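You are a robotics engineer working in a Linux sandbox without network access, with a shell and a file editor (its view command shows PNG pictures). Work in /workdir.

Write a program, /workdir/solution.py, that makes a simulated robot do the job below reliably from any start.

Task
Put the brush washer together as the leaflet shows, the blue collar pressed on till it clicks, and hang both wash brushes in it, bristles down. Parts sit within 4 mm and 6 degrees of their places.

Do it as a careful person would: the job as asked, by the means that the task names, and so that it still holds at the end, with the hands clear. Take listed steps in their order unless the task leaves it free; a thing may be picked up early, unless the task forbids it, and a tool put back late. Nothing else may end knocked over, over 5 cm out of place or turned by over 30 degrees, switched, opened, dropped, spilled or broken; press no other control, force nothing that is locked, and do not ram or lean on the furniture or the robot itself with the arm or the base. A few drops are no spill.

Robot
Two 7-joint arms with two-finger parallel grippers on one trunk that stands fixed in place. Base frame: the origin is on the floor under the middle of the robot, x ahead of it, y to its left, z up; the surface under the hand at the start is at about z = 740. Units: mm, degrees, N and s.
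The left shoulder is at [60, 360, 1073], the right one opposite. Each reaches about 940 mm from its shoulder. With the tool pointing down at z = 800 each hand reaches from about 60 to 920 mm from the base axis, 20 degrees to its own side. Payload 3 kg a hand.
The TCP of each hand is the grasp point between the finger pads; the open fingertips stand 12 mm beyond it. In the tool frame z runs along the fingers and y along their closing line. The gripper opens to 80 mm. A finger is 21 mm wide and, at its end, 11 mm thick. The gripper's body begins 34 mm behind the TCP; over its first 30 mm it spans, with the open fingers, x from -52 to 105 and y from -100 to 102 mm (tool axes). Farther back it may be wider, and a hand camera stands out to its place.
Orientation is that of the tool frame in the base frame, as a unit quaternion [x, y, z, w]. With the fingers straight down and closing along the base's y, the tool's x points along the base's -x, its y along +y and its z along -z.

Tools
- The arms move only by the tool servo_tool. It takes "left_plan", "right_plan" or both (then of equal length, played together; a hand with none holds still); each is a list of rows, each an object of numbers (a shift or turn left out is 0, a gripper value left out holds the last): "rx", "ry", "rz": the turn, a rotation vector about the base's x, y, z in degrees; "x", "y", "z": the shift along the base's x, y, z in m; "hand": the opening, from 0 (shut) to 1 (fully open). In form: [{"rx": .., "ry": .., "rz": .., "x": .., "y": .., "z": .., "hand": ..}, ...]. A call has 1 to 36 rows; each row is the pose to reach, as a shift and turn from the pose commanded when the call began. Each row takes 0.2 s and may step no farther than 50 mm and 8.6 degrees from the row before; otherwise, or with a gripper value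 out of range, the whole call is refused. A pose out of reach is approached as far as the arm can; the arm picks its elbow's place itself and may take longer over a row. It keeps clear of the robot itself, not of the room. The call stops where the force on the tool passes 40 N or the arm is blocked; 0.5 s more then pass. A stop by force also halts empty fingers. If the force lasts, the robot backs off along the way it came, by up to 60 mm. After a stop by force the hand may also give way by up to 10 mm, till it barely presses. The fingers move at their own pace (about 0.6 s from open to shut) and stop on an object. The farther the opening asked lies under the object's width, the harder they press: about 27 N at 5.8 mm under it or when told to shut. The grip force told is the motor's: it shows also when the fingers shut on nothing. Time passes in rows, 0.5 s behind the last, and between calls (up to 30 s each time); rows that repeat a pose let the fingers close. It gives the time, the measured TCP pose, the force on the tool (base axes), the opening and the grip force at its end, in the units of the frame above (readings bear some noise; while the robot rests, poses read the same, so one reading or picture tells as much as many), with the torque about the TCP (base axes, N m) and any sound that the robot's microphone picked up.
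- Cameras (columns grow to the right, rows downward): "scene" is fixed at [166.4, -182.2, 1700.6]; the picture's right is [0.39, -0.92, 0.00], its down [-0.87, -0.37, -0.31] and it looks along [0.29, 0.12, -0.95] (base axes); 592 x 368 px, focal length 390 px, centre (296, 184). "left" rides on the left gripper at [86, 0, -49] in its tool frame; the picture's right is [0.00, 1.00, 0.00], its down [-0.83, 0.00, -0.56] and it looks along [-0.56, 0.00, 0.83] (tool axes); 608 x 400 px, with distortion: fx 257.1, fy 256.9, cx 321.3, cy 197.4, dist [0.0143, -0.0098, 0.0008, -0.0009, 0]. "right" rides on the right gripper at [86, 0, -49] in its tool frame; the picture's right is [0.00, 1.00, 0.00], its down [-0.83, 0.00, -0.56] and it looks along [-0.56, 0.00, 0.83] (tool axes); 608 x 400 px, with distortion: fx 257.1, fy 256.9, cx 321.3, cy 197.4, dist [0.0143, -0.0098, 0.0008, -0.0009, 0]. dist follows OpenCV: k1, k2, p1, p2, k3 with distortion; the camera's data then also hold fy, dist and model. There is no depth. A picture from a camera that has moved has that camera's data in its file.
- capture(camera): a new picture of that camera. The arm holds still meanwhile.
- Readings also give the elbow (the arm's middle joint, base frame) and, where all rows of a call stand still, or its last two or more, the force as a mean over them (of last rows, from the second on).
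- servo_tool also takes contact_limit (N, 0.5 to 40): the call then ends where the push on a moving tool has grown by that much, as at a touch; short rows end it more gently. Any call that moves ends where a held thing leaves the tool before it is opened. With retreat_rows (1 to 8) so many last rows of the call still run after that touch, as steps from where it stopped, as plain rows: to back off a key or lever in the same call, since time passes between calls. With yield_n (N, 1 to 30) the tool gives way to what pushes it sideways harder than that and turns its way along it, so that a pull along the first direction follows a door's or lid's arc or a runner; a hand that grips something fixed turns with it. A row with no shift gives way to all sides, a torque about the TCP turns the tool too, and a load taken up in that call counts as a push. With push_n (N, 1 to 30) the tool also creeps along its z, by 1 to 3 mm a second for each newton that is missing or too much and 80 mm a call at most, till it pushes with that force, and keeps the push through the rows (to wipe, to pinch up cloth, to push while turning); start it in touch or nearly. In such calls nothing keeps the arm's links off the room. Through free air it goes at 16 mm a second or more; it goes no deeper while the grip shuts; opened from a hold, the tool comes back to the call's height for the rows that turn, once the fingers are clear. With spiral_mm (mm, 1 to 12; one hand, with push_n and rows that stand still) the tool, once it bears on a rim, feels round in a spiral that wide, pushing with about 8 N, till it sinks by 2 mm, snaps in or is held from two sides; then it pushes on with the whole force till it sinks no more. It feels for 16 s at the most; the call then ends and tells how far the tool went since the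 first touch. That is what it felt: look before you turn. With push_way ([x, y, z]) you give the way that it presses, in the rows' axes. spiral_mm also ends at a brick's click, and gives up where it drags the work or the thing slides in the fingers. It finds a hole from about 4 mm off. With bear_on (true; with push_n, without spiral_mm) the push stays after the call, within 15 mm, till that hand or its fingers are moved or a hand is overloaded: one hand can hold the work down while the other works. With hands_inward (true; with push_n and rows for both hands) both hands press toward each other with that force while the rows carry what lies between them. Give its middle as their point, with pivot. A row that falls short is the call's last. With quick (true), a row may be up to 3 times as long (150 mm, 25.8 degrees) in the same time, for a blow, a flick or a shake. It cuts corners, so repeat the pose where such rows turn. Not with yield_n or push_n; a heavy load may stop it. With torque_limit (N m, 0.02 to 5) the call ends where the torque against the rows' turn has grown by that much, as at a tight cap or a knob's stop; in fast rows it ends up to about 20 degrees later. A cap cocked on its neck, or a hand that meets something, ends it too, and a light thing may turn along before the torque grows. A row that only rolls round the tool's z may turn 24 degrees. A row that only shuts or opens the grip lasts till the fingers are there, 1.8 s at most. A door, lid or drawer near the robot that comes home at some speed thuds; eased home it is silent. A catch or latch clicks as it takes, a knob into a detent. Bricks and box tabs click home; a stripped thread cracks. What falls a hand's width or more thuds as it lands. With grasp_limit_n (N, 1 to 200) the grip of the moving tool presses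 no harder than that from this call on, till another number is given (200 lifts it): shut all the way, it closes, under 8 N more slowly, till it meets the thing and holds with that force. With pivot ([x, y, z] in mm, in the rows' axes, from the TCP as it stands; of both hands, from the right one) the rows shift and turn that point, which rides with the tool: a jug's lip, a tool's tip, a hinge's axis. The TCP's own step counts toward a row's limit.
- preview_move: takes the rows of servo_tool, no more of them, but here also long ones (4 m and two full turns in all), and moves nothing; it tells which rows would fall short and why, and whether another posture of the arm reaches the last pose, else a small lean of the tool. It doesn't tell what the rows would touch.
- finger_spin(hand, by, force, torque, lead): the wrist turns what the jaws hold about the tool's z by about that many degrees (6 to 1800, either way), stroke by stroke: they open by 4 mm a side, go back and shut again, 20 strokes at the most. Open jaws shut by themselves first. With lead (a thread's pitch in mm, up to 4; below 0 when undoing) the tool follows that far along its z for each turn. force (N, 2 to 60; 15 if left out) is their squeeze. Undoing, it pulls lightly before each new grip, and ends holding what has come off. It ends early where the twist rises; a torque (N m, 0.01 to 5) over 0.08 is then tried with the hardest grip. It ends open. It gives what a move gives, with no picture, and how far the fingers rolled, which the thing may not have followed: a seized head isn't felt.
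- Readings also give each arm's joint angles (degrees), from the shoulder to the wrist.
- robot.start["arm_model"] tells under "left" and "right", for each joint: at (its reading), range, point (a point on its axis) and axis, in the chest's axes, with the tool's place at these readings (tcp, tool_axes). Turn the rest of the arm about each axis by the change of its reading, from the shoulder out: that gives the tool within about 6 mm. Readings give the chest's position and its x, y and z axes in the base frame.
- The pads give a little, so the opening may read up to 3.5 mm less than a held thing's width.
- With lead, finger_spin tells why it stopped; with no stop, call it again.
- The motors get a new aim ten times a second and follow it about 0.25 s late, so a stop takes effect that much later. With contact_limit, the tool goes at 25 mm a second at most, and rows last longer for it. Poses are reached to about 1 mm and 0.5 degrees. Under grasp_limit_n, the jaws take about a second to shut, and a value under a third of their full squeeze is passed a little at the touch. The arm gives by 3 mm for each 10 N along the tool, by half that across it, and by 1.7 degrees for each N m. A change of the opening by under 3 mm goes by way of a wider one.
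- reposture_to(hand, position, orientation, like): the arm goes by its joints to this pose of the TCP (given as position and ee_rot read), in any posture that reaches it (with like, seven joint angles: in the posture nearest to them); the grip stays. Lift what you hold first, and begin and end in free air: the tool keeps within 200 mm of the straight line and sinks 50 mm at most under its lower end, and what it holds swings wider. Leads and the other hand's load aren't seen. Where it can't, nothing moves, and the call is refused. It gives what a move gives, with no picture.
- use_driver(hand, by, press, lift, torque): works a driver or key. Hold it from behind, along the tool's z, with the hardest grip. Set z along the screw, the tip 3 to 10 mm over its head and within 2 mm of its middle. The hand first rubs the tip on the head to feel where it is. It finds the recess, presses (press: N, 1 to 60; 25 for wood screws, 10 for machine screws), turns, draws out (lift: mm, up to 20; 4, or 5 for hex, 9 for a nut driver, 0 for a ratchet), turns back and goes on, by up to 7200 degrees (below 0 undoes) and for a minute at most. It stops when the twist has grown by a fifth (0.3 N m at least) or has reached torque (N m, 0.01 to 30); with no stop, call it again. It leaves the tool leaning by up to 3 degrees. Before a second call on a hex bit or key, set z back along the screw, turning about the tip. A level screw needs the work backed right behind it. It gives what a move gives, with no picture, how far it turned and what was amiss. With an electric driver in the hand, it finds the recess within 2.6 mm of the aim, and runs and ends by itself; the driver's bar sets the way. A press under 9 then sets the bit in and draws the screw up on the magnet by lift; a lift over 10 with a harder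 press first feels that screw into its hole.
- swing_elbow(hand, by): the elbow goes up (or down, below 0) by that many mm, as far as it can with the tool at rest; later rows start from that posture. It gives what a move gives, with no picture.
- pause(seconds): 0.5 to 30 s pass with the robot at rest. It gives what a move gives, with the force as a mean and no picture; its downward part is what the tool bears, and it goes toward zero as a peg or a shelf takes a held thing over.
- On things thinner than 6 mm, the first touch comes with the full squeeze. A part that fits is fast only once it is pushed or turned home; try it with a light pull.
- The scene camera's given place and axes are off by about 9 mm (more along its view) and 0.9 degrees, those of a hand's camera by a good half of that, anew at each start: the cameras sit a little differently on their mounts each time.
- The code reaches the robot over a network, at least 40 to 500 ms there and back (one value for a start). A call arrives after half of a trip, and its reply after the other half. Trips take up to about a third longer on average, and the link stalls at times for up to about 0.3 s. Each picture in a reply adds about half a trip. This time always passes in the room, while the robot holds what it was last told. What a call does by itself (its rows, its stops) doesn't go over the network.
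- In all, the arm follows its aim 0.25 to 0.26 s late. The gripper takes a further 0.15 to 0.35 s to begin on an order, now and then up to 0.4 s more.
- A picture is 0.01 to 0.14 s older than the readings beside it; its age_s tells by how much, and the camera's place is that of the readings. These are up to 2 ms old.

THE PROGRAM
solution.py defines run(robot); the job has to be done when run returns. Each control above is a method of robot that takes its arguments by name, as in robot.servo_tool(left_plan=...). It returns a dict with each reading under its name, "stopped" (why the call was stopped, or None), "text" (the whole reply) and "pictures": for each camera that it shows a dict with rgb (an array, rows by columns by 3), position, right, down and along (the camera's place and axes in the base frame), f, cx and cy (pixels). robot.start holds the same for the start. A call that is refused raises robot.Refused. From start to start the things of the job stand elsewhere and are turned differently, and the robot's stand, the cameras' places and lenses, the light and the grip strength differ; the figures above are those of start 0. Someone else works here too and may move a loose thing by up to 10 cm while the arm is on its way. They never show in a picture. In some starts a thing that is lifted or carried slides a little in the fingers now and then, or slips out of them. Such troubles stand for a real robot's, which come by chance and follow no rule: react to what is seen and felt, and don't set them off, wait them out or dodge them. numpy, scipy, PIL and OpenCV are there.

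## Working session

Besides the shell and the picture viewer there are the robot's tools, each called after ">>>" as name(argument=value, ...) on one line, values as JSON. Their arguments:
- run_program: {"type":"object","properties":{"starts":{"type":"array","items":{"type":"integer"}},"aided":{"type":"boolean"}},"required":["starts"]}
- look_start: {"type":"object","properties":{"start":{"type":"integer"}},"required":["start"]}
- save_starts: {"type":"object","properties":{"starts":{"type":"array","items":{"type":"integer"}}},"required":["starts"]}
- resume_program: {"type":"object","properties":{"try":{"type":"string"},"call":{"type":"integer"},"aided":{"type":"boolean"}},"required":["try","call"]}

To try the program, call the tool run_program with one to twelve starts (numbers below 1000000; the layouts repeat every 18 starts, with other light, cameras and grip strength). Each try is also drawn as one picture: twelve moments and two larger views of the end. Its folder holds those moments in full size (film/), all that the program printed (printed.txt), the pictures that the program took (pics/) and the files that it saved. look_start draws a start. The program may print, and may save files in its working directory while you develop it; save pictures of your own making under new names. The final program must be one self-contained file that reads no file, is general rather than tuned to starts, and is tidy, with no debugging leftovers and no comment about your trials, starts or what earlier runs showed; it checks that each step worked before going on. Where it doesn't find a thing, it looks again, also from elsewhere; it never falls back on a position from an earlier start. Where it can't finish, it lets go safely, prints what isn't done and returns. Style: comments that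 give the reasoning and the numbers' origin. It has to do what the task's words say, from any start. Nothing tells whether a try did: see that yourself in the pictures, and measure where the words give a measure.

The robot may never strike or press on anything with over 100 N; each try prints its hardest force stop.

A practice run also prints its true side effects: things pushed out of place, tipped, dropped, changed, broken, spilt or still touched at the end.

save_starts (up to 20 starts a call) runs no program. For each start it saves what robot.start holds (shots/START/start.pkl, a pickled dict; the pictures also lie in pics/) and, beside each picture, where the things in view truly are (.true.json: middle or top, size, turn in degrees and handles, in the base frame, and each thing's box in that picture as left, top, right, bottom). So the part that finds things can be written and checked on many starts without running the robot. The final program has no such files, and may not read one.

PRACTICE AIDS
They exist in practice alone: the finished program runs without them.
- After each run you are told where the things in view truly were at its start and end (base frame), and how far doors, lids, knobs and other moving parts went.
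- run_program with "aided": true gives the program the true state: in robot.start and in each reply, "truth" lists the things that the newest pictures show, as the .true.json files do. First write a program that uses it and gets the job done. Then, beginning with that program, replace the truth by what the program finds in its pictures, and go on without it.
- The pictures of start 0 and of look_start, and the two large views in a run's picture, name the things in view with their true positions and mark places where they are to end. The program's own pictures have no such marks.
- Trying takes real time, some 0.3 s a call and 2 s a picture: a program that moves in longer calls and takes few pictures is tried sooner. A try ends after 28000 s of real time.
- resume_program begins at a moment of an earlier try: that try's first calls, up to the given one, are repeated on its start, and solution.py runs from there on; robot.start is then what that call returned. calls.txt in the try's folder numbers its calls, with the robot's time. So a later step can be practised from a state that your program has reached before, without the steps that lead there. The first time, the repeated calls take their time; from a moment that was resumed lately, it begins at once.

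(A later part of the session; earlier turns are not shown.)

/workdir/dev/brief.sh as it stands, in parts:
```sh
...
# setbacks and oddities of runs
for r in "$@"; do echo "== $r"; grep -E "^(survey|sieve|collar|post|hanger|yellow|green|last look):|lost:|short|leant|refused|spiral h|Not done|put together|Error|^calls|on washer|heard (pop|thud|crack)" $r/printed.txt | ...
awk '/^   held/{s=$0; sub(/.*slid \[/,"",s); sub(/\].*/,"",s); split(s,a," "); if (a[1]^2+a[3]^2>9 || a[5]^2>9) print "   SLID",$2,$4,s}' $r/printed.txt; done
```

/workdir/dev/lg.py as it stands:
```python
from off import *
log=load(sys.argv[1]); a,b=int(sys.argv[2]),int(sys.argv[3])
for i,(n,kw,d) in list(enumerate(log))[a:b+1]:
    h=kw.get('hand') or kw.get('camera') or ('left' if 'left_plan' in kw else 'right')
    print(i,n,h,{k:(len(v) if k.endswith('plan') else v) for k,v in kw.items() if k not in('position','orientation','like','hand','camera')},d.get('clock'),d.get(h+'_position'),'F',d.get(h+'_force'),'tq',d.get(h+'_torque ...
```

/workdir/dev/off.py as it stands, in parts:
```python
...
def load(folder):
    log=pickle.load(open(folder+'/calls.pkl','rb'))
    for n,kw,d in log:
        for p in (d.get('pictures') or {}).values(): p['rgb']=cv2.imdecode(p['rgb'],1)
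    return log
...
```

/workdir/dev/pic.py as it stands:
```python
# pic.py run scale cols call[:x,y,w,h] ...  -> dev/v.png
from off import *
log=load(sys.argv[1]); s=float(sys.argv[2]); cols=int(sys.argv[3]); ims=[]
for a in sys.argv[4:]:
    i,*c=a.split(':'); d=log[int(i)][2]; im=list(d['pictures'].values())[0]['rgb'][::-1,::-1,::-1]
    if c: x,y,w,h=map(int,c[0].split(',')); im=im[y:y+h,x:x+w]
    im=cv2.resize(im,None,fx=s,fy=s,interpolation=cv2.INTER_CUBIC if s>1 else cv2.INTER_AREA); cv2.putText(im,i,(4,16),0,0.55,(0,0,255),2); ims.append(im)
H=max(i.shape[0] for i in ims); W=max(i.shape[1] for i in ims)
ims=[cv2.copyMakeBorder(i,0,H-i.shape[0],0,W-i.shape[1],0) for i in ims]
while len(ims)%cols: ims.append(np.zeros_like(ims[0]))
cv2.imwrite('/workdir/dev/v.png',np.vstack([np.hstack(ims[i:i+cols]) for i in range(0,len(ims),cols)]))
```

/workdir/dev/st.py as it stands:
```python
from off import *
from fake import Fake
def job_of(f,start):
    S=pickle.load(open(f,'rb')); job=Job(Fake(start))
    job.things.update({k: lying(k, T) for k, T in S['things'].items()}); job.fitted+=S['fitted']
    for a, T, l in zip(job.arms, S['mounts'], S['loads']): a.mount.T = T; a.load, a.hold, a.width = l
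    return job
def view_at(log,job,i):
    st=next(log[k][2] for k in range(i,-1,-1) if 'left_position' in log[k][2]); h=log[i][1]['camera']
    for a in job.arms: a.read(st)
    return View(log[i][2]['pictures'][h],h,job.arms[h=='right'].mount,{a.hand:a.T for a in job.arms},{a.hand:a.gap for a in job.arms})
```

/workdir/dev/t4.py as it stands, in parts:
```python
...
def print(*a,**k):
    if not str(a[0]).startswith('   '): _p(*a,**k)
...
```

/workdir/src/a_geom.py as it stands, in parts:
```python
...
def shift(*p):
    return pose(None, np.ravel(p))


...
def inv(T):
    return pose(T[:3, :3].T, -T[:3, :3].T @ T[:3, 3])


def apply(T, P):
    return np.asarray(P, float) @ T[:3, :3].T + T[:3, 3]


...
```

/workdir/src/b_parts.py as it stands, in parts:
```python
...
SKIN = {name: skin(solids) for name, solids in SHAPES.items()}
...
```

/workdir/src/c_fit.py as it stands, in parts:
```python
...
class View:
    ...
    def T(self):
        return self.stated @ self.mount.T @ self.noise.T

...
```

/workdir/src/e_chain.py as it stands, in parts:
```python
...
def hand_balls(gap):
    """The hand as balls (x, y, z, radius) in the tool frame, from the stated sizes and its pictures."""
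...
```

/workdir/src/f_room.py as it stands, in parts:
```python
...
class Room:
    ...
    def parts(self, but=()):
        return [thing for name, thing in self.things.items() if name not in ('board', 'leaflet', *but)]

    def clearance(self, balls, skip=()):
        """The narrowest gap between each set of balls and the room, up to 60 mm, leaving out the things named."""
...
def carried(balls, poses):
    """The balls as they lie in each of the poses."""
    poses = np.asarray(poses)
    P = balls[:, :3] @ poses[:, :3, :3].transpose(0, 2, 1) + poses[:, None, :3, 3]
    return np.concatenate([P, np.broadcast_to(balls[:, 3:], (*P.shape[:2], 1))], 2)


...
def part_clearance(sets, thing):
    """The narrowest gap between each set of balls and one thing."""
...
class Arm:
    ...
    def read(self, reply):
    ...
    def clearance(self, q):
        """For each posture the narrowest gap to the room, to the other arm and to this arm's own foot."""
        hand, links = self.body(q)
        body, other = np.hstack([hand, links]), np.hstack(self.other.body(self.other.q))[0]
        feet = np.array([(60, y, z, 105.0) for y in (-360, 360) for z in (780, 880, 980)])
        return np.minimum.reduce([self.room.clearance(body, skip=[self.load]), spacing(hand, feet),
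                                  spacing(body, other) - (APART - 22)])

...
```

```bash
cd /workdir/dev; cat > sp.py <<'E'
from off import *
import glob
for r in sorted(glob.glob('/workdir/runs/01[4-9]*')+glob.glob('/workdir/runs/0[2-9]*')):
    try: log=load(r)
    except Exception: continue
    for i,(n,kw,d) in enumerate(log):
        if 'spiral_mm' in kw: print(r[-11:],i,d.get('stopped'),[ (k,v) for k,v in d.items() if 'went' in k], '%.1f s'%(d['clock']-next(log[j][2]['clock'] for j in range(i-1,0,-1) if 'clock' in log[j][2])))
E
python sp.py; python lg.py ../runs/017_start35 182 198 | cut -c1-120
```

```text
/015_start0 99 stopped in row 3 (left hand): it sank and bears again, or is held from two sides; the commanded pose is now the measured one [('the left tool went since the first touch', [-1.9, 1.8, -34.4])] 11.7 s
017_start19 110 None [('the right tool went since the first touch', [2.4, 0.8, -0.4])] 17.4 s
017_start19 124 stopped in row 3 (right hand): it sank and bears again, or is held from two sides; the commanded pose is now the measured one [('the right tool went since the first touch', [-0.5, -2.1, -34.1])] 9.7 s
017_start35 105 None [('the left tool went since the first touch', [2.7, 0.1, -1.6])] 17.4 s
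017_start35 122 stopped in row 3 (left hand): it sank and bears again, or is held from two sides; the commanded pose is now the measured one [('the left tool went since the first touch', [1.2, -4.2, -40.5])] 6.6 s
182 servo_tool left {'left_plan': 16} 487.6 [576.2, 135.0, 889.9] F [0.1, -0.5, 0.0] tq [-0.02, 0.0, -0.02] gap 79.7  
183 capture right {} None None F None tq None gap None  
184 capture left {} None None F None tq None gap None  
185 servo_tool right {'right_plan': 6, 'contact_limit': 6} 491.6 [514.1, 4.6, 925.0] F [1.0, 0.5, 0.5] tq [-0.03, -0.03,
186 capture right {} None None F None tq None gap None  
187 capture left {} None None F None tq None gap None  
188 servo_tool right {'right_plan': 3, 'contact_limit': 6} 494.4 [514.6, 4.7, 921.8] F [-0.6, 0.3, -0.9] tq [-0.01, -0.0
189 capture right {} None None F None tq None gap None  
190 capture left {} None None F None tq None gap None  
191 servo_tool right {'right_plan': 3, 'contact_limit': 6} 497.3 [514.4, 4.3, 922.7] F [0.9, -0.2, -0.2] tq [-0.01, -0.0
192 servo_tool right {'right_plan': 6, 'contact_limit': 5} 500.0 [514.9, 5.0, 884.0] F [-0.2, -0.2, 0.4] tq [0.04, 0.04,
193 capture right {} None None F None tq None gap None  
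194 capture left {} None None F None tq None gap None  
195 servo_tool right {'right_plan': 4} 503.5 [514.8, 5.0, 884.0] F [0.1, 0.4, -0.4] tq [0.0, -0.01, -0.04] gap 22.2  
196 servo_tool right {'right_plan': 7, 'contact_limit': 10} 506.6 [523.6, -39.4, 905.7] F [-0.3, 0.2, -0.1] tq [0.02, -0
197 capture right {} None None F None tq None gap None  
198 capture left {} None None F None tq None gap None  
```

```bash
cd /workdir/dev; OMP_NUM_THREADS=1 python pic.py ../runs/017_start35 1 2 189 190 84 85
```

```text
(no output)
```

View /workdir/dev/v.png

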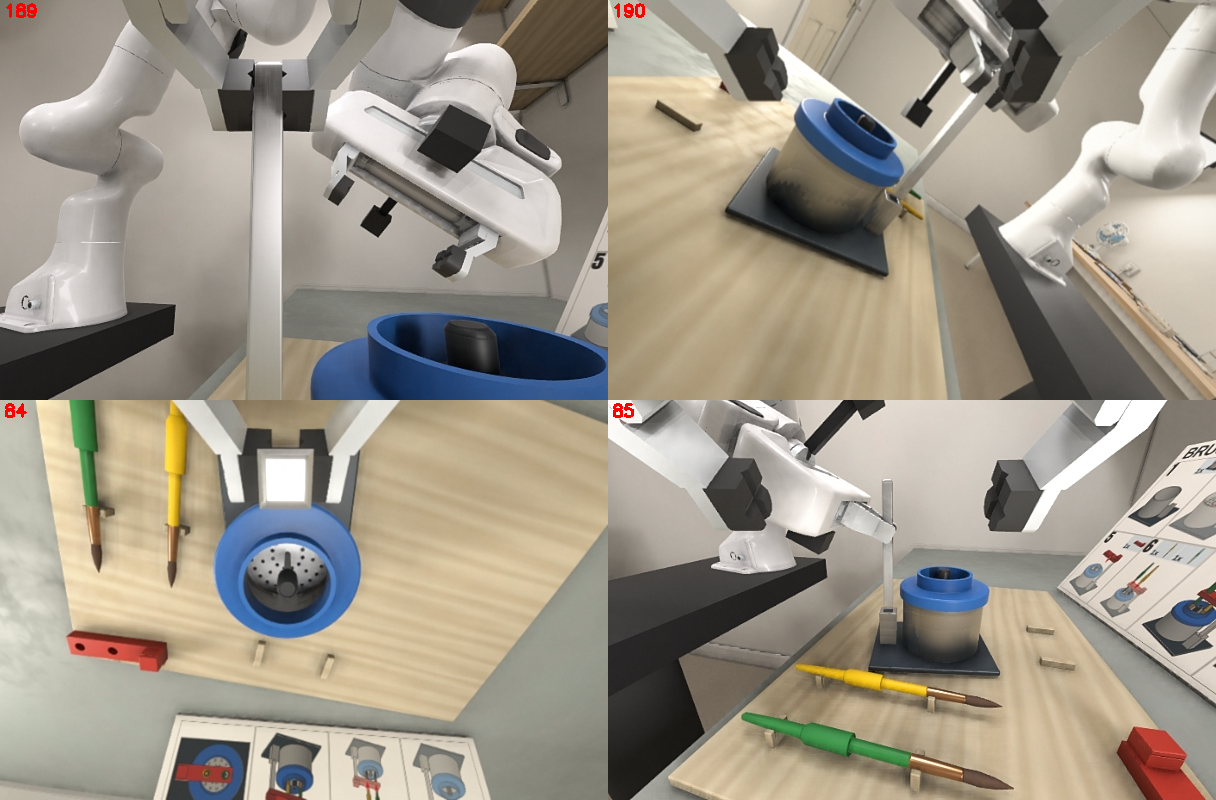

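```bash
cd /workdir; grep -n -B6 -A2 "touched something" runs/017_start32/printed.txt runs/017_start35/printed.txt | cut -d/ -f2- | sed 's/printed.txt//' | cut -c1-200; cat dev/lg.py
```

```text
017_start32/-71-   held hanger score 0.78 pot 0.67 slid [-0.17  0.11  0.13  0.04 -0.3   0.32] off [-0.38  0.18  1.57  0.09  0.22 -0.25] [0.62 0.86 0.79 0.65]
017_start32/-72-   in place hanger 0.69
017_start32/-73-   seated hanger [-0.28 -0.07 -1.83] tilt 1.7
017_start32/-74--- call 125 clock 283.1 cpu 97 ['sieve', 'collar', 'post', 'hanger']
017_start32/-75-   plan yellow right cost 13.2 grip at [-3.5  0.  38. ] along [ 1.    0.   -0.09] x [-0.09  0.   -1.  ]
017_start32/-76-   there yellow 0.87 moved 0.4 [-0.28  0.12  0.32  0.01  0.1  -0.  ]
017_start32/:77:yellow: the hand touched something on its way to the yellow
017_start32/-78-!! setback at call 129 [('left', None, 80.0, array([ 320. ,  439.7, 1090.7])), ('right', None, 23.9, array([590.7, -69.3, 847.3]))] {'yellow'}
017_start32/-79--- call 130 clock 316.7 cpu 111 ['sieve', 'collar', 'post', 'hanger']
017_start32/-80-      follow right [ 62.   6. -19. 125.   1.  48.  92.] [ 35.   6.   8. 125.  -2.  49.  95.] (0.7469350163800671, 0.6288729150141107) False
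017_start32/-81-   spot yellow 0.70 (array([525.15, -63.23, 765.08]), array([-1.  ,  0.09,  0.  ]))
017_start32/-82-   seated yellow [  89.69  -58.02 -130.87] tilt 90.0
017_start32/-83-   plan yellow right cost 13.6 grip at [-12.5   0.   38. ] along [ 1.    0.   -0.09] x [-0.09  0.   -1.  ]
017_start32/-84-   there yellow 0.83 moved 0.2 [ 0.04  0.06 -0.16  0.01 -0.05 -0.  ]
017_start32/:85:yellow: the hand touched something on its way to the yellow
017_start32/-86-!! setback at call 142 [('left', None, 80.0, array([ 320. ,  439.7, 1090.7])), ('right', None, 23.9, array([592.3, -68.6, 844.7]))] {'yellow'}
017_start32/-87--- call 143 clock 316.7 cpu 131 ['sieve', 'collar', 'post', 'hanger']
--
017_start35/-87--- call 154 clock 375.3 cpu 128 ['sieve', 'collar']
017_start35/-88-   spot post 0.81 (array([443.79, -24.64, 755.32]), array([-0.77,  0.64,  0.  ]))
017_start35/-89-   seated post [ 75.55  19.86 -74.96] tilt 89.8
017_start35/-90-   plan post right cost 5.4 grip at [  5.  -0. 120.] along [-0.84  0.   -0.54] x [ 0.54 -0.   -0.84]
017_start35/-91-   there post 0.73 moved 0.6 [ 0.2   0.11 -0.36 -0.04 -0.29  0.06]
017_start35/-92-   there post 0.71 moved 2.3 [ 0.51  0.73  1.99  0.18 -0.7   0.05]
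017_start35/:93:post: the hand touched something on its way to the post
017_start35/-94-!! setback at call 166 [('left', None, 79.7, array([ 320.1,  440.3, 1089.6])), ('right', None, 25.7, array([402.1,   9.5, 759.8]))] {'post'}
017_start35/-95--- call 167 clock 375.3 cpu 138 ['sieve', 'collar']
--
017_start35/-136-   in place hanger 0.87
017_start35/-137-   seated hanger [-0.68  0.13 -0.36] tilt 1.4
017_start35/-138--- call 237 clock 582.5 cpu 171 ['sieve', 'collar', 'post', 'hanger']
017_start35/-139-   plan yellow left cost 8.4 grip at [ -3.5   0.  177. ] along [ 0.87  0.   -0.48] x [-0.48  0.   -0.87]
017_start35/-140-      follow left [ 66.  28. -18. 127. -65.  15. -68.] [ 39.  28.  11. 125. -78.  26. -62.] (1.5628381702956027, 0.1805147126121189) False
017_start35/-141-   there yellow 0.85 moved 1.3 [ 0.04  0.79  0.98  0.03 -0.14  0.  ]
017_start35/:142:yellow: the hand touched something on its way to the yellow
017_start35/-143-!! setback at call 242 [('left', None, 22.6, array([454.3, -74.2, 771.1])), ('right', None, 30.4, array([ 290.1, -560. , 1089.7]))] {'yellow'}
017_start35/-144--- call 243 clock 628.1 cpu 179 ['sieve', 'collar', 'post', 'hanger']
from off import *
log=load(sys.argv[1]); a,b=int(sys.argv[2]),int(sys.argv[3])
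for i,(n,kw,d) in list(enumerate(log))[a:b+1]:
    h=kw.get('hand') or kw.get('camera') or ('left' if 'left_plan' in kw else 'right')
    print(i,n,h,{k:(len(v) if k.endswith('plan') else v) for k,v in kw.items() if k not in('position','orientation','like','hand','camera')},d.get('clock'),d.get(h+'_position'),'F',d.get(h+'_force'),'tq',d.get(h+'_torque'),'gap',d.get(h+'_finger_gap'),(d.get('stopped') or '')[:150],{k[:40]:str(v)[:100] for k,v in d.items() if k not in ('text','pictures','clock','stopped','taken','truth') and not k.startswith(('left_','right_','chest','stopped')) and 'allow' not in k} or '')
```

```bash
cd /workdir/dev; export OMP_NUM_THREADS=1; python lg.py ../runs/017_start32 126 131 | cut -c1-330; python lg.py ../runs/017_start32 140 143 | cut -c1-330;  python lg.py ../runs/017_start35 161 166 | cut -c1-330; python lg.py ../runs/017_start35 238 243 | cut -c1-330; sed -n 88,100p ../runs/017_start32/printed.txt | cut -c1-200
```

```text
126 servo_tool left {'left_plan': 16} 316.7 [320.0, 439.7, 1090.7] F [0.1, 0.5, 0.0] tq [0.03, -0.02, 0.01] gap 80.0  
127 servo_tool right {'right_plan': 10} 320.0 [585.6, -68.8, 893.5] F [0.3, -0.3, 0.5] tq [-0.02, -0.02, 0.01] gap 23.9  
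128 capture right {} None None F None tq None gap None  
129 servo_tool right {'right_plan': 10, 'contact_limit': 6} 323.2 [590.7, -69.3, 847.3] F [0.5, -1.6, 1.0] tq [0.2, 0.07, 0.0] gap 23.9 stopped in row 4 (right hand): the force on the tool changed by as much as was asked; the commanded pose now lies on the row's line, as far along as t 
130 servo_tool right {'right_plan': 7, 'contact_limit': 15} 326.4 [586.2, -69.2, 901.3] F [-0.3, -0.6, -0.6] tq [0.0, 0.01, 0.01] gap 23.9  
131 servo_tool right {'right_plan': 23} 332.4 [499.0, -4.0, 959.5] F [-0.4, -0.5, -0.1] tq [-0.02, -0.01, 0.04] gap 79.5  
140 servo_tool right {'right_plan': 4} 369.4 [586.4, -68.1, 901.9] F [-0.4, -0.5, 0.2] tq [-0.04, -0.02, -0.03] gap 23.9  
141 capture right {} None None F None tq None gap None  
142 servo_tool right {'right_plan': 9, 'contact_limit': 6} 373.1 [592.3, -68.6, 844.7] F [1.3, -0.3, 2.9] tq [0.22, 0.15, -0.09] gap 23.9 stopped in row 4 (right hand): the force on the tool changed by as much as was asked; the commanded pose now lies on the row's line, as far along as t 
143 servo_tool right {'right_plan': 7, 'contact_limit': 15} 376.3 [585.6, -69.0, 898.1] F [0.4, -0.1, -0.1] tq [-0.02, -0.03, 0.02] gap 23.9  
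161 capture right {} None None F None tq None gap None  
162 servo_tool right {'right_plan': 22} 426.6 [380.4, 28.0, 803.3] F [-0.2, -0.1, -0.2] tq [-0.01, -0.03, -0.02] gap 25.7  
163 capture right {} None None F None tq None gap None  
164 servo_tool right {'right_plan': 7, 'contact_limit': 6} 430.4 [402.1, 8.7, 759.8] F [0.2, -0.2, 0.6] tq [-0.01, -0.01, 0.0] gap 25.7  
165 capture right {} None None F None tq None gap None  
166 servo_tool right {'right_plan': 3, 'contact_limit': 6} 432.2 [402.1, 9.5, 759.8] F [0.6, 0.5, 0.3] tq [0.0, 0.0, -0.02] gap 25.7 stopped in row 2 (right hand): the force on the tool changed by as much as was asked; the commanded pose now lies on the row's line, as far along as t 
238 servo_tool right {'right_plan': 20} 613.4 [290.1, -560.0, 1089.7] F [0.4, -0.1, 0.0] tq [0.01, 0.01, 0.01] gap 30.4  
239 servo_tool left {'left_plan': 20} 619.1 [429.6, -70.7, 812.5] F [-0.4, 0.6, 0.0] tq [-0.02, -0.02, 0.01] gap 22.6  
240 reposture_to left {} 621.0 [429.8, -72.0, 812.8] F [-0.3, -0.3, -0.4] tq [0.03, -0.01, -0.02] gap 22.6  
241 capture left {} None None F None tq None gap None  
242 servo_tool left {'left_plan': 6, 'contact_limit': 6} 624.6 [454.3, -74.2, 771.1] F [-0.8, 0.9, 0.6] tq [-0.01, 0.0, 0.03] gap 22.6 stopped in row 6 (left hand): the force on the tool changed by as much as was asked; the commanded pose now lies on the row's line, as far along as th 
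243 servo_tool left {'left_plan': 7, 'contact_limit': 15} 628.1 [427.4, -73.1, 819.2] F [-0.7, -0.2, -0.2] tq [0.0, -0.03, 0.02] gap 22.6  
   spot yellow 0.71 (array([525.17, -63.22, 765.07]), array([-1.  ,  0.09,  0.  ]))
   seated yellow [  89.69  -58.   -130.88] tilt 89.9
   plan yellow left cost 14.6 grip at [-11.   0.  38.] along [ 0.97 -0.    0.26] x [-0.26  0.    0.97]
   there yellow 0.80 moved 1.7 [-1.15 -1.04 -0.69  0.    0.44 -0.  ]
   there yellow 0.78 moved 1.0 [ 0.52 -0.09  0.    0.01 -0.49 -0.  ]
   gap 7.2 miss [ 0.23 -0.89  0.86  0.35 -0.36  0.3 ] [0.12 0.17 0.11]
   spot yellow 0.77 (array([704.1 , 203.23, 757.63]), array([ 0.01, -1.  , -0.01]))
   plan yellow left cost 6.9 grip at [-11.   0. 121.] along [ 0.91  0.   -0.41] x [-0.41  0.   -0.91]
   there yellow 0.83 moved 1.1 [-0.96  0.4  -0.41  0.12  0.03  0.  ]
   there yellow 0.83 moved 1.1 [ 0.71  0.25 -0.14  0.1  -0.56  0.  ]
   gap 12.8 miss [-0.04  0.05 -0.21  0.1   0.61 -0.19] [-0.11 -0.12 -0.03]
      follow left [ -59.   37.   83.  127.   38.   51. -113.] [  11.    8.    5.  124.   68.   76. -130.] (0.8485984012540022, 0.243406177538022) False
      follow right [  38.   32.  -27.   87.   42.   87. -134.] [  13.   29.    5.   88.   28.   81. -126.] (1.0093285275401225, 0.21482615722891066) False
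```

```bash
cd /workdir/dev; export OMP_NUM_THREADS=1; cat > t13.py <<'E'
from st import *
def chk(run,n,st,call,h):
    log=load('/workdir/runs/'+run); job=job_of(f'/workdir/runs/{run}/state_{st}.pkl',n)
    for a in job.arms: a.read(log[call][2])
    arm=job.arms[h]; B=hand_balls(arm.gap); print(run,call,'T',arm.T[:3,3],'z',arm.T[:3,2],'x',arm.T[:3,0], 'pot', job.things['pot'].T[:3,3])
    for dz in (0,1,2):
      W=carried(B,[arm.T@shift(0,0,dz)])[0]
      for t in job.room.parts():
        g=part_clearance(W[:,None],t); i=g.argmin()
        if g[i]<12: print('  ',dz,t.name,'gap %.1f'%g[i],'ball',B[i], 'nearest skin in tool', apply(inv(arm.T)@t.T,SKIN[t.name])[cdist(apply(t.T,SKIN[t.name]),W[i:i+1,:3]).argmin()])
      g=job.room.clearance(W[:,None],skip=[t.name for t in job.room.parts()]); i=g.argmin(); print('  ',dz,'fixtures %.1f'%g[i],B[i], apply(inv(job.things['board'].T),W[i,:3]))
chk('017_start32',14,125,129,1); chk('017_start32',14,125,142,1); chk('017_start35',17,154,166,1); chk('017_start35',17,237,242,0)
E
python t13.py
```

```text
017_start32 129 T [590.7 -69.3 847.3] z [ 0.08 -0.   -1.  ] x [ 0.99 -0.09  0.08] pot [501.06  55.79 750.94]
   0 hanger gap 5.0 ball [-24.   -81.43 -42.    11.  ] nearest skin in tool [-41.07 -78.26 -40.55]
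   0 post gap 11.4 ball [-24.   -67.86 -42.    11.  ] nearest skin in tool [-45.62 -73.34 -45.9 ]
   0 fixtures 60.0 [-7.5  14.95  9.    3.  ] [  -7.07 -146.1    86.7 ]
   1 hanger gap 4.9 ball [-24.   -81.43 -42.    11.  ] nearest skin in tool [-41.07 -78.26 -40.55]
   1 post gap 11.5 ball [-24.   -67.86 -42.    11.  ] nearest skin in tool [-45.62 -73.34 -45.9 ]
   1 fixtures 60.0 [-7.5  14.95  9.    3.  ] [  -6.98 -146.1    85.7 ]
   2 hanger gap 4.9 ball [-24.   -81.43 -42.    11.  ] nearest skin in tool [-41.07 -78.26 -40.55]
   2 post gap 11.6 ball [-24.   -67.86 -42.    11.  ] nearest skin in tool [-45.62 -73.34 -45.9 ]
   2 fixtures 60.0 [-7.5  14.95  9.    3.  ] [  -6.9  -146.09   84.71]
017_start32 142 T [592.3 -68.6 844.7] z [ 0.08  0.   -1.  ] x [ 0.99 -0.09  0.08] pot [501.06  55.79 750.94]
   0 hanger gap 6.5 ball [-24.   -81.43 -42.    11.  ] nearest skin in tool [-42.57 -77.6  -42.81]
   0 fixtures 60.0 [-7.5  14.95  9.    3.  ] [  -5.56 -145.2    84.01]
   1 hanger gap 6.6 ball [-24.   -81.43 -42.    11.  ] nearest skin in tool [-42.57 -77.6  -42.81]
   1 fixtures 60.0 [-7.5  14.95  9.    3.  ] [  -5.48 -145.19   83.01]
   2 hanger gap 6.7 ball [-24.   -81.43 -42.    11.  ] nearest skin in tool [-42.57 -77.6  -42.81]
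   2 fixtures 60.0 [-7.5  14.95  9.    3.  ] [  -5.4  -145.18   82.02]
017_start35 166 T [402.1   9.5 759.8] z [ 0.43 -0.35 -0.83] x [ 0.64 -0.53  0.55] pot [573.6   22.16 751.32]
   0 post gap -3.8 ball [ 24.   0. -42.  11.] nearest skin in tool [ 17.82  -2.9  -37.16]
   0 fixtures 2.1 [  7.5  -21.85   9.     3.  ] [-165.11  -38.96    5.07]
   1 post gap -4.7 ball [ 24.   0. -42.  11.] nearest skin in tool [ 17.82  -2.9  -37.16]
   1 fixtures 1.2 [  7.5  -21.85   9.     3.  ] [-164.68  -39.31    4.23]
   2 post gap -5.5 ball [ 24.   0. -42.  11.] nearest skin in tool [ 17.82  -2.9  -37.16]
   2 fixtures 0.4 [  7.5  -21.85   9.     3.  ] [-164.25  -39.65    3.4 ]
017_start35 242 T [454.3 -74.2 771.1] z [ 0.49 -0.02 -0.87] x [ 0.87 -0.01  0.49] pot [574.36  22.7  751.32]
   0 yellow gap 6.1 ball [  7.5 -14.3   9.    3. ] nearest skin in tool [14.6  -5.67 14.63]
   0 fixtures 3.3 [  7.5 -14.3   9.    3. ] [-122.54 -117.42   15.37]
   1 yellow gap 6.0 ball [  7.5 -14.3   9.    3. ] nearest skin in tool [14.6  -5.67 14.63]
   1 fixtures 2.8 [  7.5 -14.3   9.    3. ] [-122.06 -117.43   14.5 ]
   2 yellow gap 6.0 ball [  7.5 -14.3   9.    3. ] nearest skin in tool [14.6  -5.67 14.63]
   2 fixtures 2.4 [  7.5 -14.3   9.    3. ] [-121.57 -117.44   13.63]
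```

```bash
cd /workdir; grep -n -B4 -A4 "not to be made out" runs/017_start23/printed.txt | cut -c1-210; echo; sed -n 8,60p runs/017_start34/printed.txt | cut -c1-190 | grep -v -E "hover|follow"
```

```text
17--- call 35 clock 110.2 cpu 62 []
18-   held sieve score 0.64 pot 0.66 slid [ 0.32 -0.2  -0.03 -0.08  0.07 -0.02] off [-0.35 -0.34 71.72  0.15 -0.24  0.  ] [0.79 0.54 0.63 0.69]
19-   hover h 67.9 off [-0.82  0.69  0.   -0.17  0.43  0.  ] F [ 0.06 -0.4  -0.97] tq [ 0.    0.   -0.02] gap 12.0 {}
20-   lowered h 0.8 off [ 0.01  0.51  0.    0.06 -0.11  0.  ] F [0.2 0.1 0.1] tq [0.04 0.04 0.01] gap 12.0 {'stopped in row 6 (left hand)': "the force on the tool changed by as much as was asked; the commanded 
21:sieve: the sieve is not to be made out in the fingers
22-!! setback at call 42 [('left', 'sieve', 12.0, array([515.1, 100.9, 840. ])), ('right', None, 80.0, array([541.5, -81.4, 935.4]))] set()
23--- call 43 clock 135.3 cpu 66 []
24-   watcher cost 2.3 [   0.   -343.06  138.6 ] own [ 1.   -0.07 -0.  ] [  37.5   -1.4  -18.3  139.3   50.5   42.1 -109.7]
25-   held sieve score 0.62 pot 0.70 slid [ 0.72 -0.29  0.18  0.09  0.01  0.04] off [ -0.03  -0.89 105.99   0.12  -0.1    0.  ] [0.7  0.54 0.7  0.71]
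26--- call 48 clock 142.9 cpu 71 []
27-   held sieve score 0.57 pot 0.71 slid [-0.38 -0.31 -0.24 -0.12  0.01 -0.05] off [ 0.03 -0.29 71.29 -0.17  0.03  0.  ] [0.69 0.45 0.72 0.7 ]
28-   hover h 68.1 off [-0.38  0.07  0.    0.28  0.05 -0.  ] F [ 0.05 -0.14 -0.45] tq [ 0.01  0.01 -0.01] gap 12.0 {}
29-   lowered h 0.9 off [-0.4   0.02  0.   -0.06  0.03  0.  ] F [0.3 0.  0.6] tq [ 0.09 -0.03  0.01] gap 12.0 {'stopped in row 6 (left hand)': "the force on the tool changed by as much as was asked; the command
30:sieve: the sieve is not to be made out in the fingers
31-!! setback at call 55 [('left', 'sieve', 12.0, array([514.9, 101.6, 839.9])), ('right', None, 80.0, array([ 514.7, -140.3,  972.7]))] set()
32--- call 56 clock 171.7 cpu 78 []
33-   watcher cost 2.3 [   0.   -343.06  138.6 ] own [ 0.99 -0.12 -0.  ] [  36.    -1.3  -16.9  139.2   50.7   41.9 -109.6]
34-   held sieve score 0.66 pot 0.73 slid [ 0.27  0.15 -0.04 -0.01 -0.04 -0.01] off [  0.9    0.91 104.51  -0.18  -0.02  -0.  ] [0.7  0.61 0.74 0.69]

   spot green 0.76 (array([ 522.49, -205.61,  764.36]), array([-1.  ,  0.09, -0.  ]))
   spot sieve 0.79 (array([546.14, 183.91, 762.43]), array([0., 0., 1.]))
   spot post 0.67 (array([714.64, -20.76, 763.54]), array([ 0.09,  1.  , -0.  ]))
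-- call 24 clock 34.9 cpu 65 []
   plan sieve left cost 1.5 grip at [ 0.  0. 77.] along [ 0.  0. -1.] x [-0.5   0.87  0.  ]
   there sieve 0.89 moved 0.5 [-0.29 -0.03  0.37  0.02 -0.03  0.  ]
   there sieve 0.83 moved 0.4 [ 0.27 -0.06  0.29  0.    0.02  0.  ]
   gap 12.0 miss [ 0.56 -0.75 -0.91  0.54  0.11 -0.29] [-0.01  0.    0.22]
      lost: stopped in row 10 (left hand): the held thing left the tool; the commanded pose is now the measured one 0.0 [594.7   1.5 944.3] {'stopped in row 10 (left hand)': 'the held thing 
sieve: the sieve has slipped out of the fingers
!! setback at call 33 [('left', None, 0.0, array([594.7,   1.5, 944.3])), ('right', None, 80.0, array([ 290.1, -559.6, 1089.3]))] {'sieve'}
-- call 34 clock 108.5 cpu 73 []
   in place sieve 0.17
   on washer sieve 0.35 [-2.2   0.48 52.98  1.5  -2.6   0.09]
   spot sieve 0.88 (array([563.95,  96.61, 762.87]), array([ 0., -0.,  1.]))
   seated sieve [ 37.91  91.68 -11.09] tilt 0.2
   plan sieve left cost 1.5 grip at [ 0.  0. 77.] along [ 0.  0. -1.] x [-0.87  0.5   0.  ]
   there sieve 0.83 moved 0.8 [ 0.62 -0.07  0.28  0.17 -0.37  0.  ]
   there sieve 0.74 moved 1.1 [-0.72  0.55 -0.31 -0.23  0.13  0.  ]
   gap 12.1 miss [-0.45 -0.41 -0.66 -0.05 -0.02 -0.07] [-0.05  0.13  0.21]
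   watcher cost 3.1 [-171.53 -297.1   138.6 ] own [ 0.65 -0.76 -0.  ] [ 27.2  -3.8 -23.2 144.1  57.7  54.  -70.9]
   held sieve score 0.74 pot 0.73 slid [ 0.08 -0.04 -0.49 -0.21  0.28 -0.  ] off [  0.     1.04 105.68   0.48  -0.18   0.  ] [0.81 0.64 0.78 0.65]
-- call 60 clock 186.9 cpu 118 []
   held sieve score 0.77 pot 0.73 slid [-0.49 -0.22  0.03 -0.11  0.04 -0.01] off [ 2.22 -1.52 71.85  0.04 -0.03  0.  ] [0.81 0.68 0.77 0.62]
   held sieve score 0.76 pot 0.73 slid [-0.1  -0.05  0.02  0.02  0.03 -0.  ] off [-0.61 -0.11 68.12  0.03 -0.11  0.  ] [0.8  0.7  0.78 0.63]
   lowered h 1.1 off [ 1.63  0.63 -0.    0.04  0.   -0.  ] F [0.5 0.  0.2] tq [ 0.01  0.   -0.03] gap 12.1 {'stopped in row 6 (left hand)': "the force on the tool changed by as much as was a
   held sieve score 0.54 pot 0.69 slid [-0.14 -0.04  0.5   0.08  0.06 -0.  ] off [ 1.7   0.59  0.62 -0.    0.09  0.  ] [0.58 0.07 0.72 0.64]
   in place sieve 0.68
   seated sieve [ 1.32 -1.3   0.46] tilt 0.1
-- call 74 clock 212.1 cpu 124 ['sieve']
   plan collar left cost 2.2 grip at [ 0.  0. 25.] along [ 0.  0. -1.] x [-0.77  0.64  0.  ]
   there collar 0.79 moved 1.5 [-0.52 -0.55  0.89  0.26 -0.28  0.02]
   there collar 0.78 moved 0.5 [0.17 0.48 0.02 0.16 0.   0.01]
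   gap 57.7 miss [-0.59 -0.54  0.13  0.12 -0.04 -0.04] [ 0.05 -0.04 -0.02]
   watcher cost 4.0 [-139.08 -240.89  112.38] own [ 0.02 -1.   -0.  ] [ 26.6   5.9 -15.1 137.2  66.2  50.8 -72. ]
   held collar score 0.83 pot 0.71 slid [-0.23 -0.24  0.    0.28 -0.22 -0.01] off [-0.33 -0.46 48.07 -0.33 -0.27 -0.  ] [0.84 0.8  0.72 0.66]
-- call 86 clock 236.0 cpu 132 ['sieve']
   held collar score 0.82 pot 0.67 slid [-0.28 -0.03 -0.12  0.03  0.26 -0.  ] off [ 0.09  0.   14.19  0.26  0.1  -0.  ] [0.82 0.76 0.71 0.57]
      heard snap
   lowered h 0.3 off [-0.58  0.14  0.    0.04 -0.04  0.  ] F [ 1.2 -1.   0.6] tq [ 0.05  0.03 -0.02] gap 57.4 {'heard': 'snap', 'stopped in row 4 (left hand)': "the force on the tool changed
   held collar score 0.83 pot 0.65 slid [-0.02 -0.29 -0.06  0.13 -0.17 -0.01] off [-0.36  0.12  0.35 -0.16 -0.08 -0.  ] [0.84 0.77 0.69 0.53]
   in place collar 0.78
   seated collar [0.08 0.26 0.08] tilt 0.2
-- call 97 clock 254.2 cpu 134 ['sieve', 'collar']
   plan post right cost 6.0 grip at [ -5.   0. 120.] along [ 0.84  0.   -0.54] x [-0.54  0.   -0.84]
   there post 0.56 moved 2.8 [ 0.21  1.34 -2.44  0.01 -0.   -0.  ]
   there post 0.55 moved 2.4 [-0.25 -0.45  2.29 -0.07  0.37  0.  ]
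   gap 8.9 miss [ 0.16 -1.   -0.09 -0.35  0.46 -0.09] [-0.04  0.38 -0.06]
```

```bash
cd /workdir; grep -n -B5 -A6 "not where it was" runs/017_start34/printed.txt | cut -c1-200; sed -n 35,42p runs/017_start23/printed.txt | cut -c1-200; cd dev; export OMP_NUM_THREADS=1; python lg.py ../runs/017_start23 40 42 | cut -c1-100;  python hv.py 017_start23 5 35 41 42
```

```text
68-   in place post 0.74
69-   seated post [ 0.16  0.1  -0.51] tilt 0.2
70--- call 122 clock 294.8 cpu 144 ['sieve', 'collar', 'post']
71-   plan hanger right cost 5.5 grip at [ 0.  0. 27.] along [ 0.    0.26 -0.97] x [-0.   -0.97 -0.26]
72-   there hanger 0.29 moved 5.1 [-0.46 -2.51 -0.72 -0.61  0.99 -4.69]
73:hanger: the hanger is not where it was
74-!! setback at call 125 [('left', None, 79.9, array([ 319.7,  440.3, 1090.5])), ('right', None, 33.9, array([ 787.9, -187.7,  819. ]))] {'hanger'}
75--- call 125 clock 313.3 cpu 146 ['sieve', 'collar', 'post']
76-   spot hanger 0.85 (array([ 782.28, -142.36,  744.9 ]), array([-0.02, -0.  ,  1.  ]))
77-   seated hanger [  24.42 -232.72 -134.06] tilt 1.1
78-   plan hanger right cost 3.4 grip at [ 0.  0. 25.] along [ 0.  0. -1.] x [-0. -1.  0.]
79-   there hanger 0.89 moved 0.9 [-0.33  0.19  0.61 -0.54  0.08 -0.01]
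-- call 61 clock 178.1 cpu 83 []
   held sieve score 0.57 pot 0.72 slid [-0.28 -0.39 -0.14  0.02  0.08  0.01] off [ 0.56 -0.4  71.15  0.37  0.2  -0.  ] [0.71 0.46 0.73 0.68]
   hover h 68.0 off [ 0.31 -0.67  0.   -0.09  0.06  0.  ] F [ 0.26 -0.13 -0.72] tq [-0.01 -0.01  0.  ] gap 12.0 {}
   lowered h 1.0 off [ 0.06 -0.01  0.   -0.08 -0.18 -0.  ] F [0.  0.4 1.3] tq [ 0.01 -0.01  0.01] gap 12.0 {'stopped in row 6 (left hand)': "the force on the tool changed by as much as was asked; the 
   held sieve score 0.42 pot 0.67 slid [-0.31  0.36  0.61  0.03 -0.11  0.  ] off [ 0.05  0.05  0.28 -0.11 -0.29 -0.  ] [0.44 0.   0.68 0.71]
   in place sieve 0.66
   seated sieve [-0.29 -0.18 -0.01] tilt 0.2
-- call 72 clock 206.3 cpu 91 ['sieve']
40 servo_tool left {'left_plan': 7, 'contact_limit': 5} 126.0 [515.1, 100.9, 840.0] F [0.2, 0.1, 0.1
41 capture left {} None None F None tq None gap None  
42 capture right {} None None F None tq None gap None  
the sieve is not to be made out in the fingers
```

View /workdir/dev/v.png

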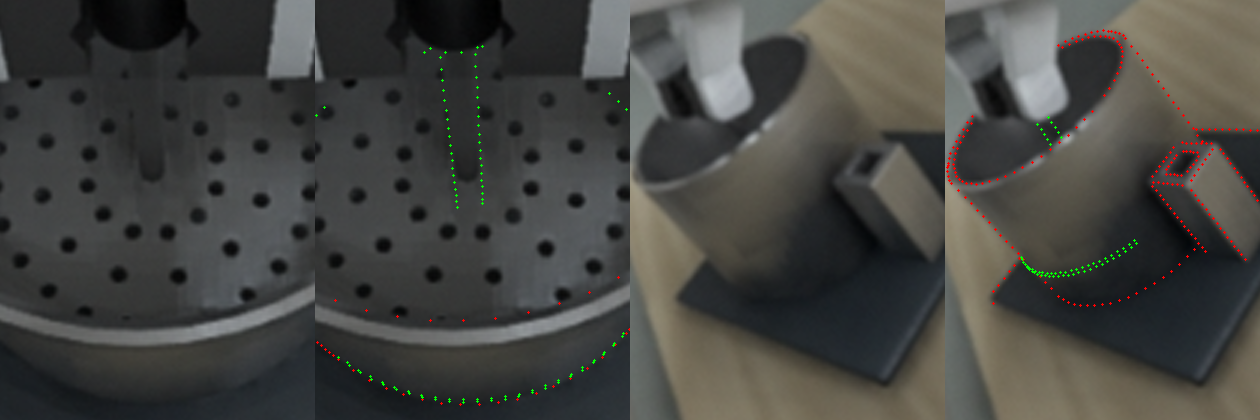

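```bash
cd /workdir; grep -n "spot hanger" runs/017_start34/printed.txt | cut -c1-200; ls runs/017_start34 | head -30; cat runs/017_start34/*.txt | grep -i -E "hanger" | grep -v -E "held|plan|there|spot|place|seated|call" | head; grep -h "spot " runs/01[5-7]*/printed.txt | awk '{print $2,$3}' | sort -k1,1 -k2,2n | awk '{a[$1]=a[$1]" "$2} END{for(k in a) print k,a[k]}'; grep -h "there " runs/01[5-7]*/printed.txt | awk '{print $2,$3,$5}' | sort -k1,1 -k2,2n | awk '{a[$1]=a[$1]" "$2"/"$3} END{for(k in a) print k,a[k]}'
```

```text
6:   spot hanger 0.76 (array([ 767.14, -144.01,  753.66]), array([ 0.37, -0.03,  0.93]))
76:   spot hanger 0.85 (array([ 782.28, -142.36,  744.9 ]), array([-0.02, -0.  ,  1.  ]))
calls.pkl
calls.txt
film
film.png
pics
printed.txt
solution.py
state_0.pkl
state_111.pkl
state_122.pkl
state_125.pkl
state_142.pkl
state_158.pkl
state_170.pkl
state_184.pkl
state_197.pkl
state_214.pkl
state_24.pkl
state_34.pkl
state_60.pkl
state_74.pkl
state_86.pkl
state_97.pkl
hanger: the hanger is not where it was
sieve  0.64 0.68 0.70 0.71 0.74 0.78 0.79 0.79 0.79 0.80 0.85 0.87 0.87 0.87 0.88 0.88 0.89 0.89 0.89
yellow  0.69 0.70 0.71 0.71 0.72 0.73 0.73 0.73 0.74 0.74 0.74 0.74 0.74 0.74 0.74 0.75 0.76 0.76 0.77 0.78
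hanger  0.56 0.76 0.77 0.78 0.80 0.80 0.81 0.82 0.84 0.85 0.85 0.88 0.88 0.89
post  0.60 0.62 0.62 0.63 0.65 0.65 0.67 0.67 0.69 0.72 0.73 0.81 0.81 0.85
green  0.71 0.72 0.72 0.73 0.74 0.74 0.75 0.76 0.76 0.77 0.78 0.78
collar  0.71 0.71 0.71 0.72 0.75 0.76 0.77 0.80 0.80 0.80 0.80 0.85
sieve  0.72/1.4 0.73/1.0 0.74/1.1 0.76/0.6 0.77/0.4 0.77/0.6 0.77/0.6 0.79/0.6 0.82/0.4 0.83/0.4 0.83/0.8 0.83/1.3 0.84/0.7 0.84/0.9 0.85/0.2 0.86/0.2 0.86/0.8 0.86/1.0 0.88/0.2 0.89/0.5 0.89/0.6 0.93/0.8
yellow  0.10/1.2 0.56/2.0 0.65/1.9 0.72/2.0 0.76/1.1 0.76/1.8 0.77/0.7 0.78/0.6 0.78/1.0 0.78/1.4 0.79/0.8 0.79/1.1 0.79/1.1 0.80/0.4 0.80/0.7 0.80/0.8 0.80/1.3 0.80/1.7 0.81/0.7 0.81/1.2 0.81/1.7 0.81/2.2 0.82/0.7 0.83/0.2 0.83/0.8 0.83/0.8 0.83/1.1 0.83/1.1 0.83/1.2 0.84/1.0 0.85/1.3 0.85/1.4 0.87/0.4 0.87/1.0
hanger  0.29/5.1 0.71/0.9 0.77/0.9 0.79/0.7 0.79/0.9 0.80/0.8 0.80/0.9 0.80/1.1 0.81/1.1 0.82/0.4 0.82/0.8 0.82/0.9 0.82/1.6 0.83/0.7 0.83/0.8 0.85/0.6 0.85/0.8 0.85/3.7 0.87/0.9 0.87/1.0 0.88/1.1 0.89/0.3 0.89/0.7 0.89/0.9 0.90/0.9
post  0.44/1.0 0.55/2.4 0.56/2.8 0.60/2.0 0.61/0.9 0.63/0.6 0.65/0.8 0.67/0.9 0.68/2.2 0.69/1.7 0.70/1.6 0.71/1.5 0.71/2.3 0.72/1.1 0.72/2.5 0.73/0.6 0.73/1.1 0.74/0.6 0.74/1.7 0.74/1.8 0.77/1.8 0.77/2.0 0.80/1.8 0.82/1.1 0.85/1.9 0.90/1.6
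green  0.74/0.7 0.74/0.8 0.76/0.6 0.76/1.1 0.77/0.5 0.77/0.9 0.77/0.9 0.77/1.0 0.77/1.2 0.77/1.2 0.78/1.2 0.78/1.8 0.79/0.8 0.79/1.1 0.80/1.2 0.80/1.5 0.81/1.0 0.81/1.4 0.82/1.5 0.82/1.6 0.83/1.2
collar  0.70/0.4 0.74/0.3 0.76/1.3 0.76/1.4 0.77/1.1 0.78/0.2 0.78/0.5 0.78/1.2 0.79/0.3 0.79/0.3 0.79/1.5 0.80/0.3 0.80/1.4 0.81/0.6 0.82/1.1 0.83/0.3 0.83/1.4 0.84/0.4 0.84/0.5 0.85/1.0 0.86/1.5 0.86/1.5
```

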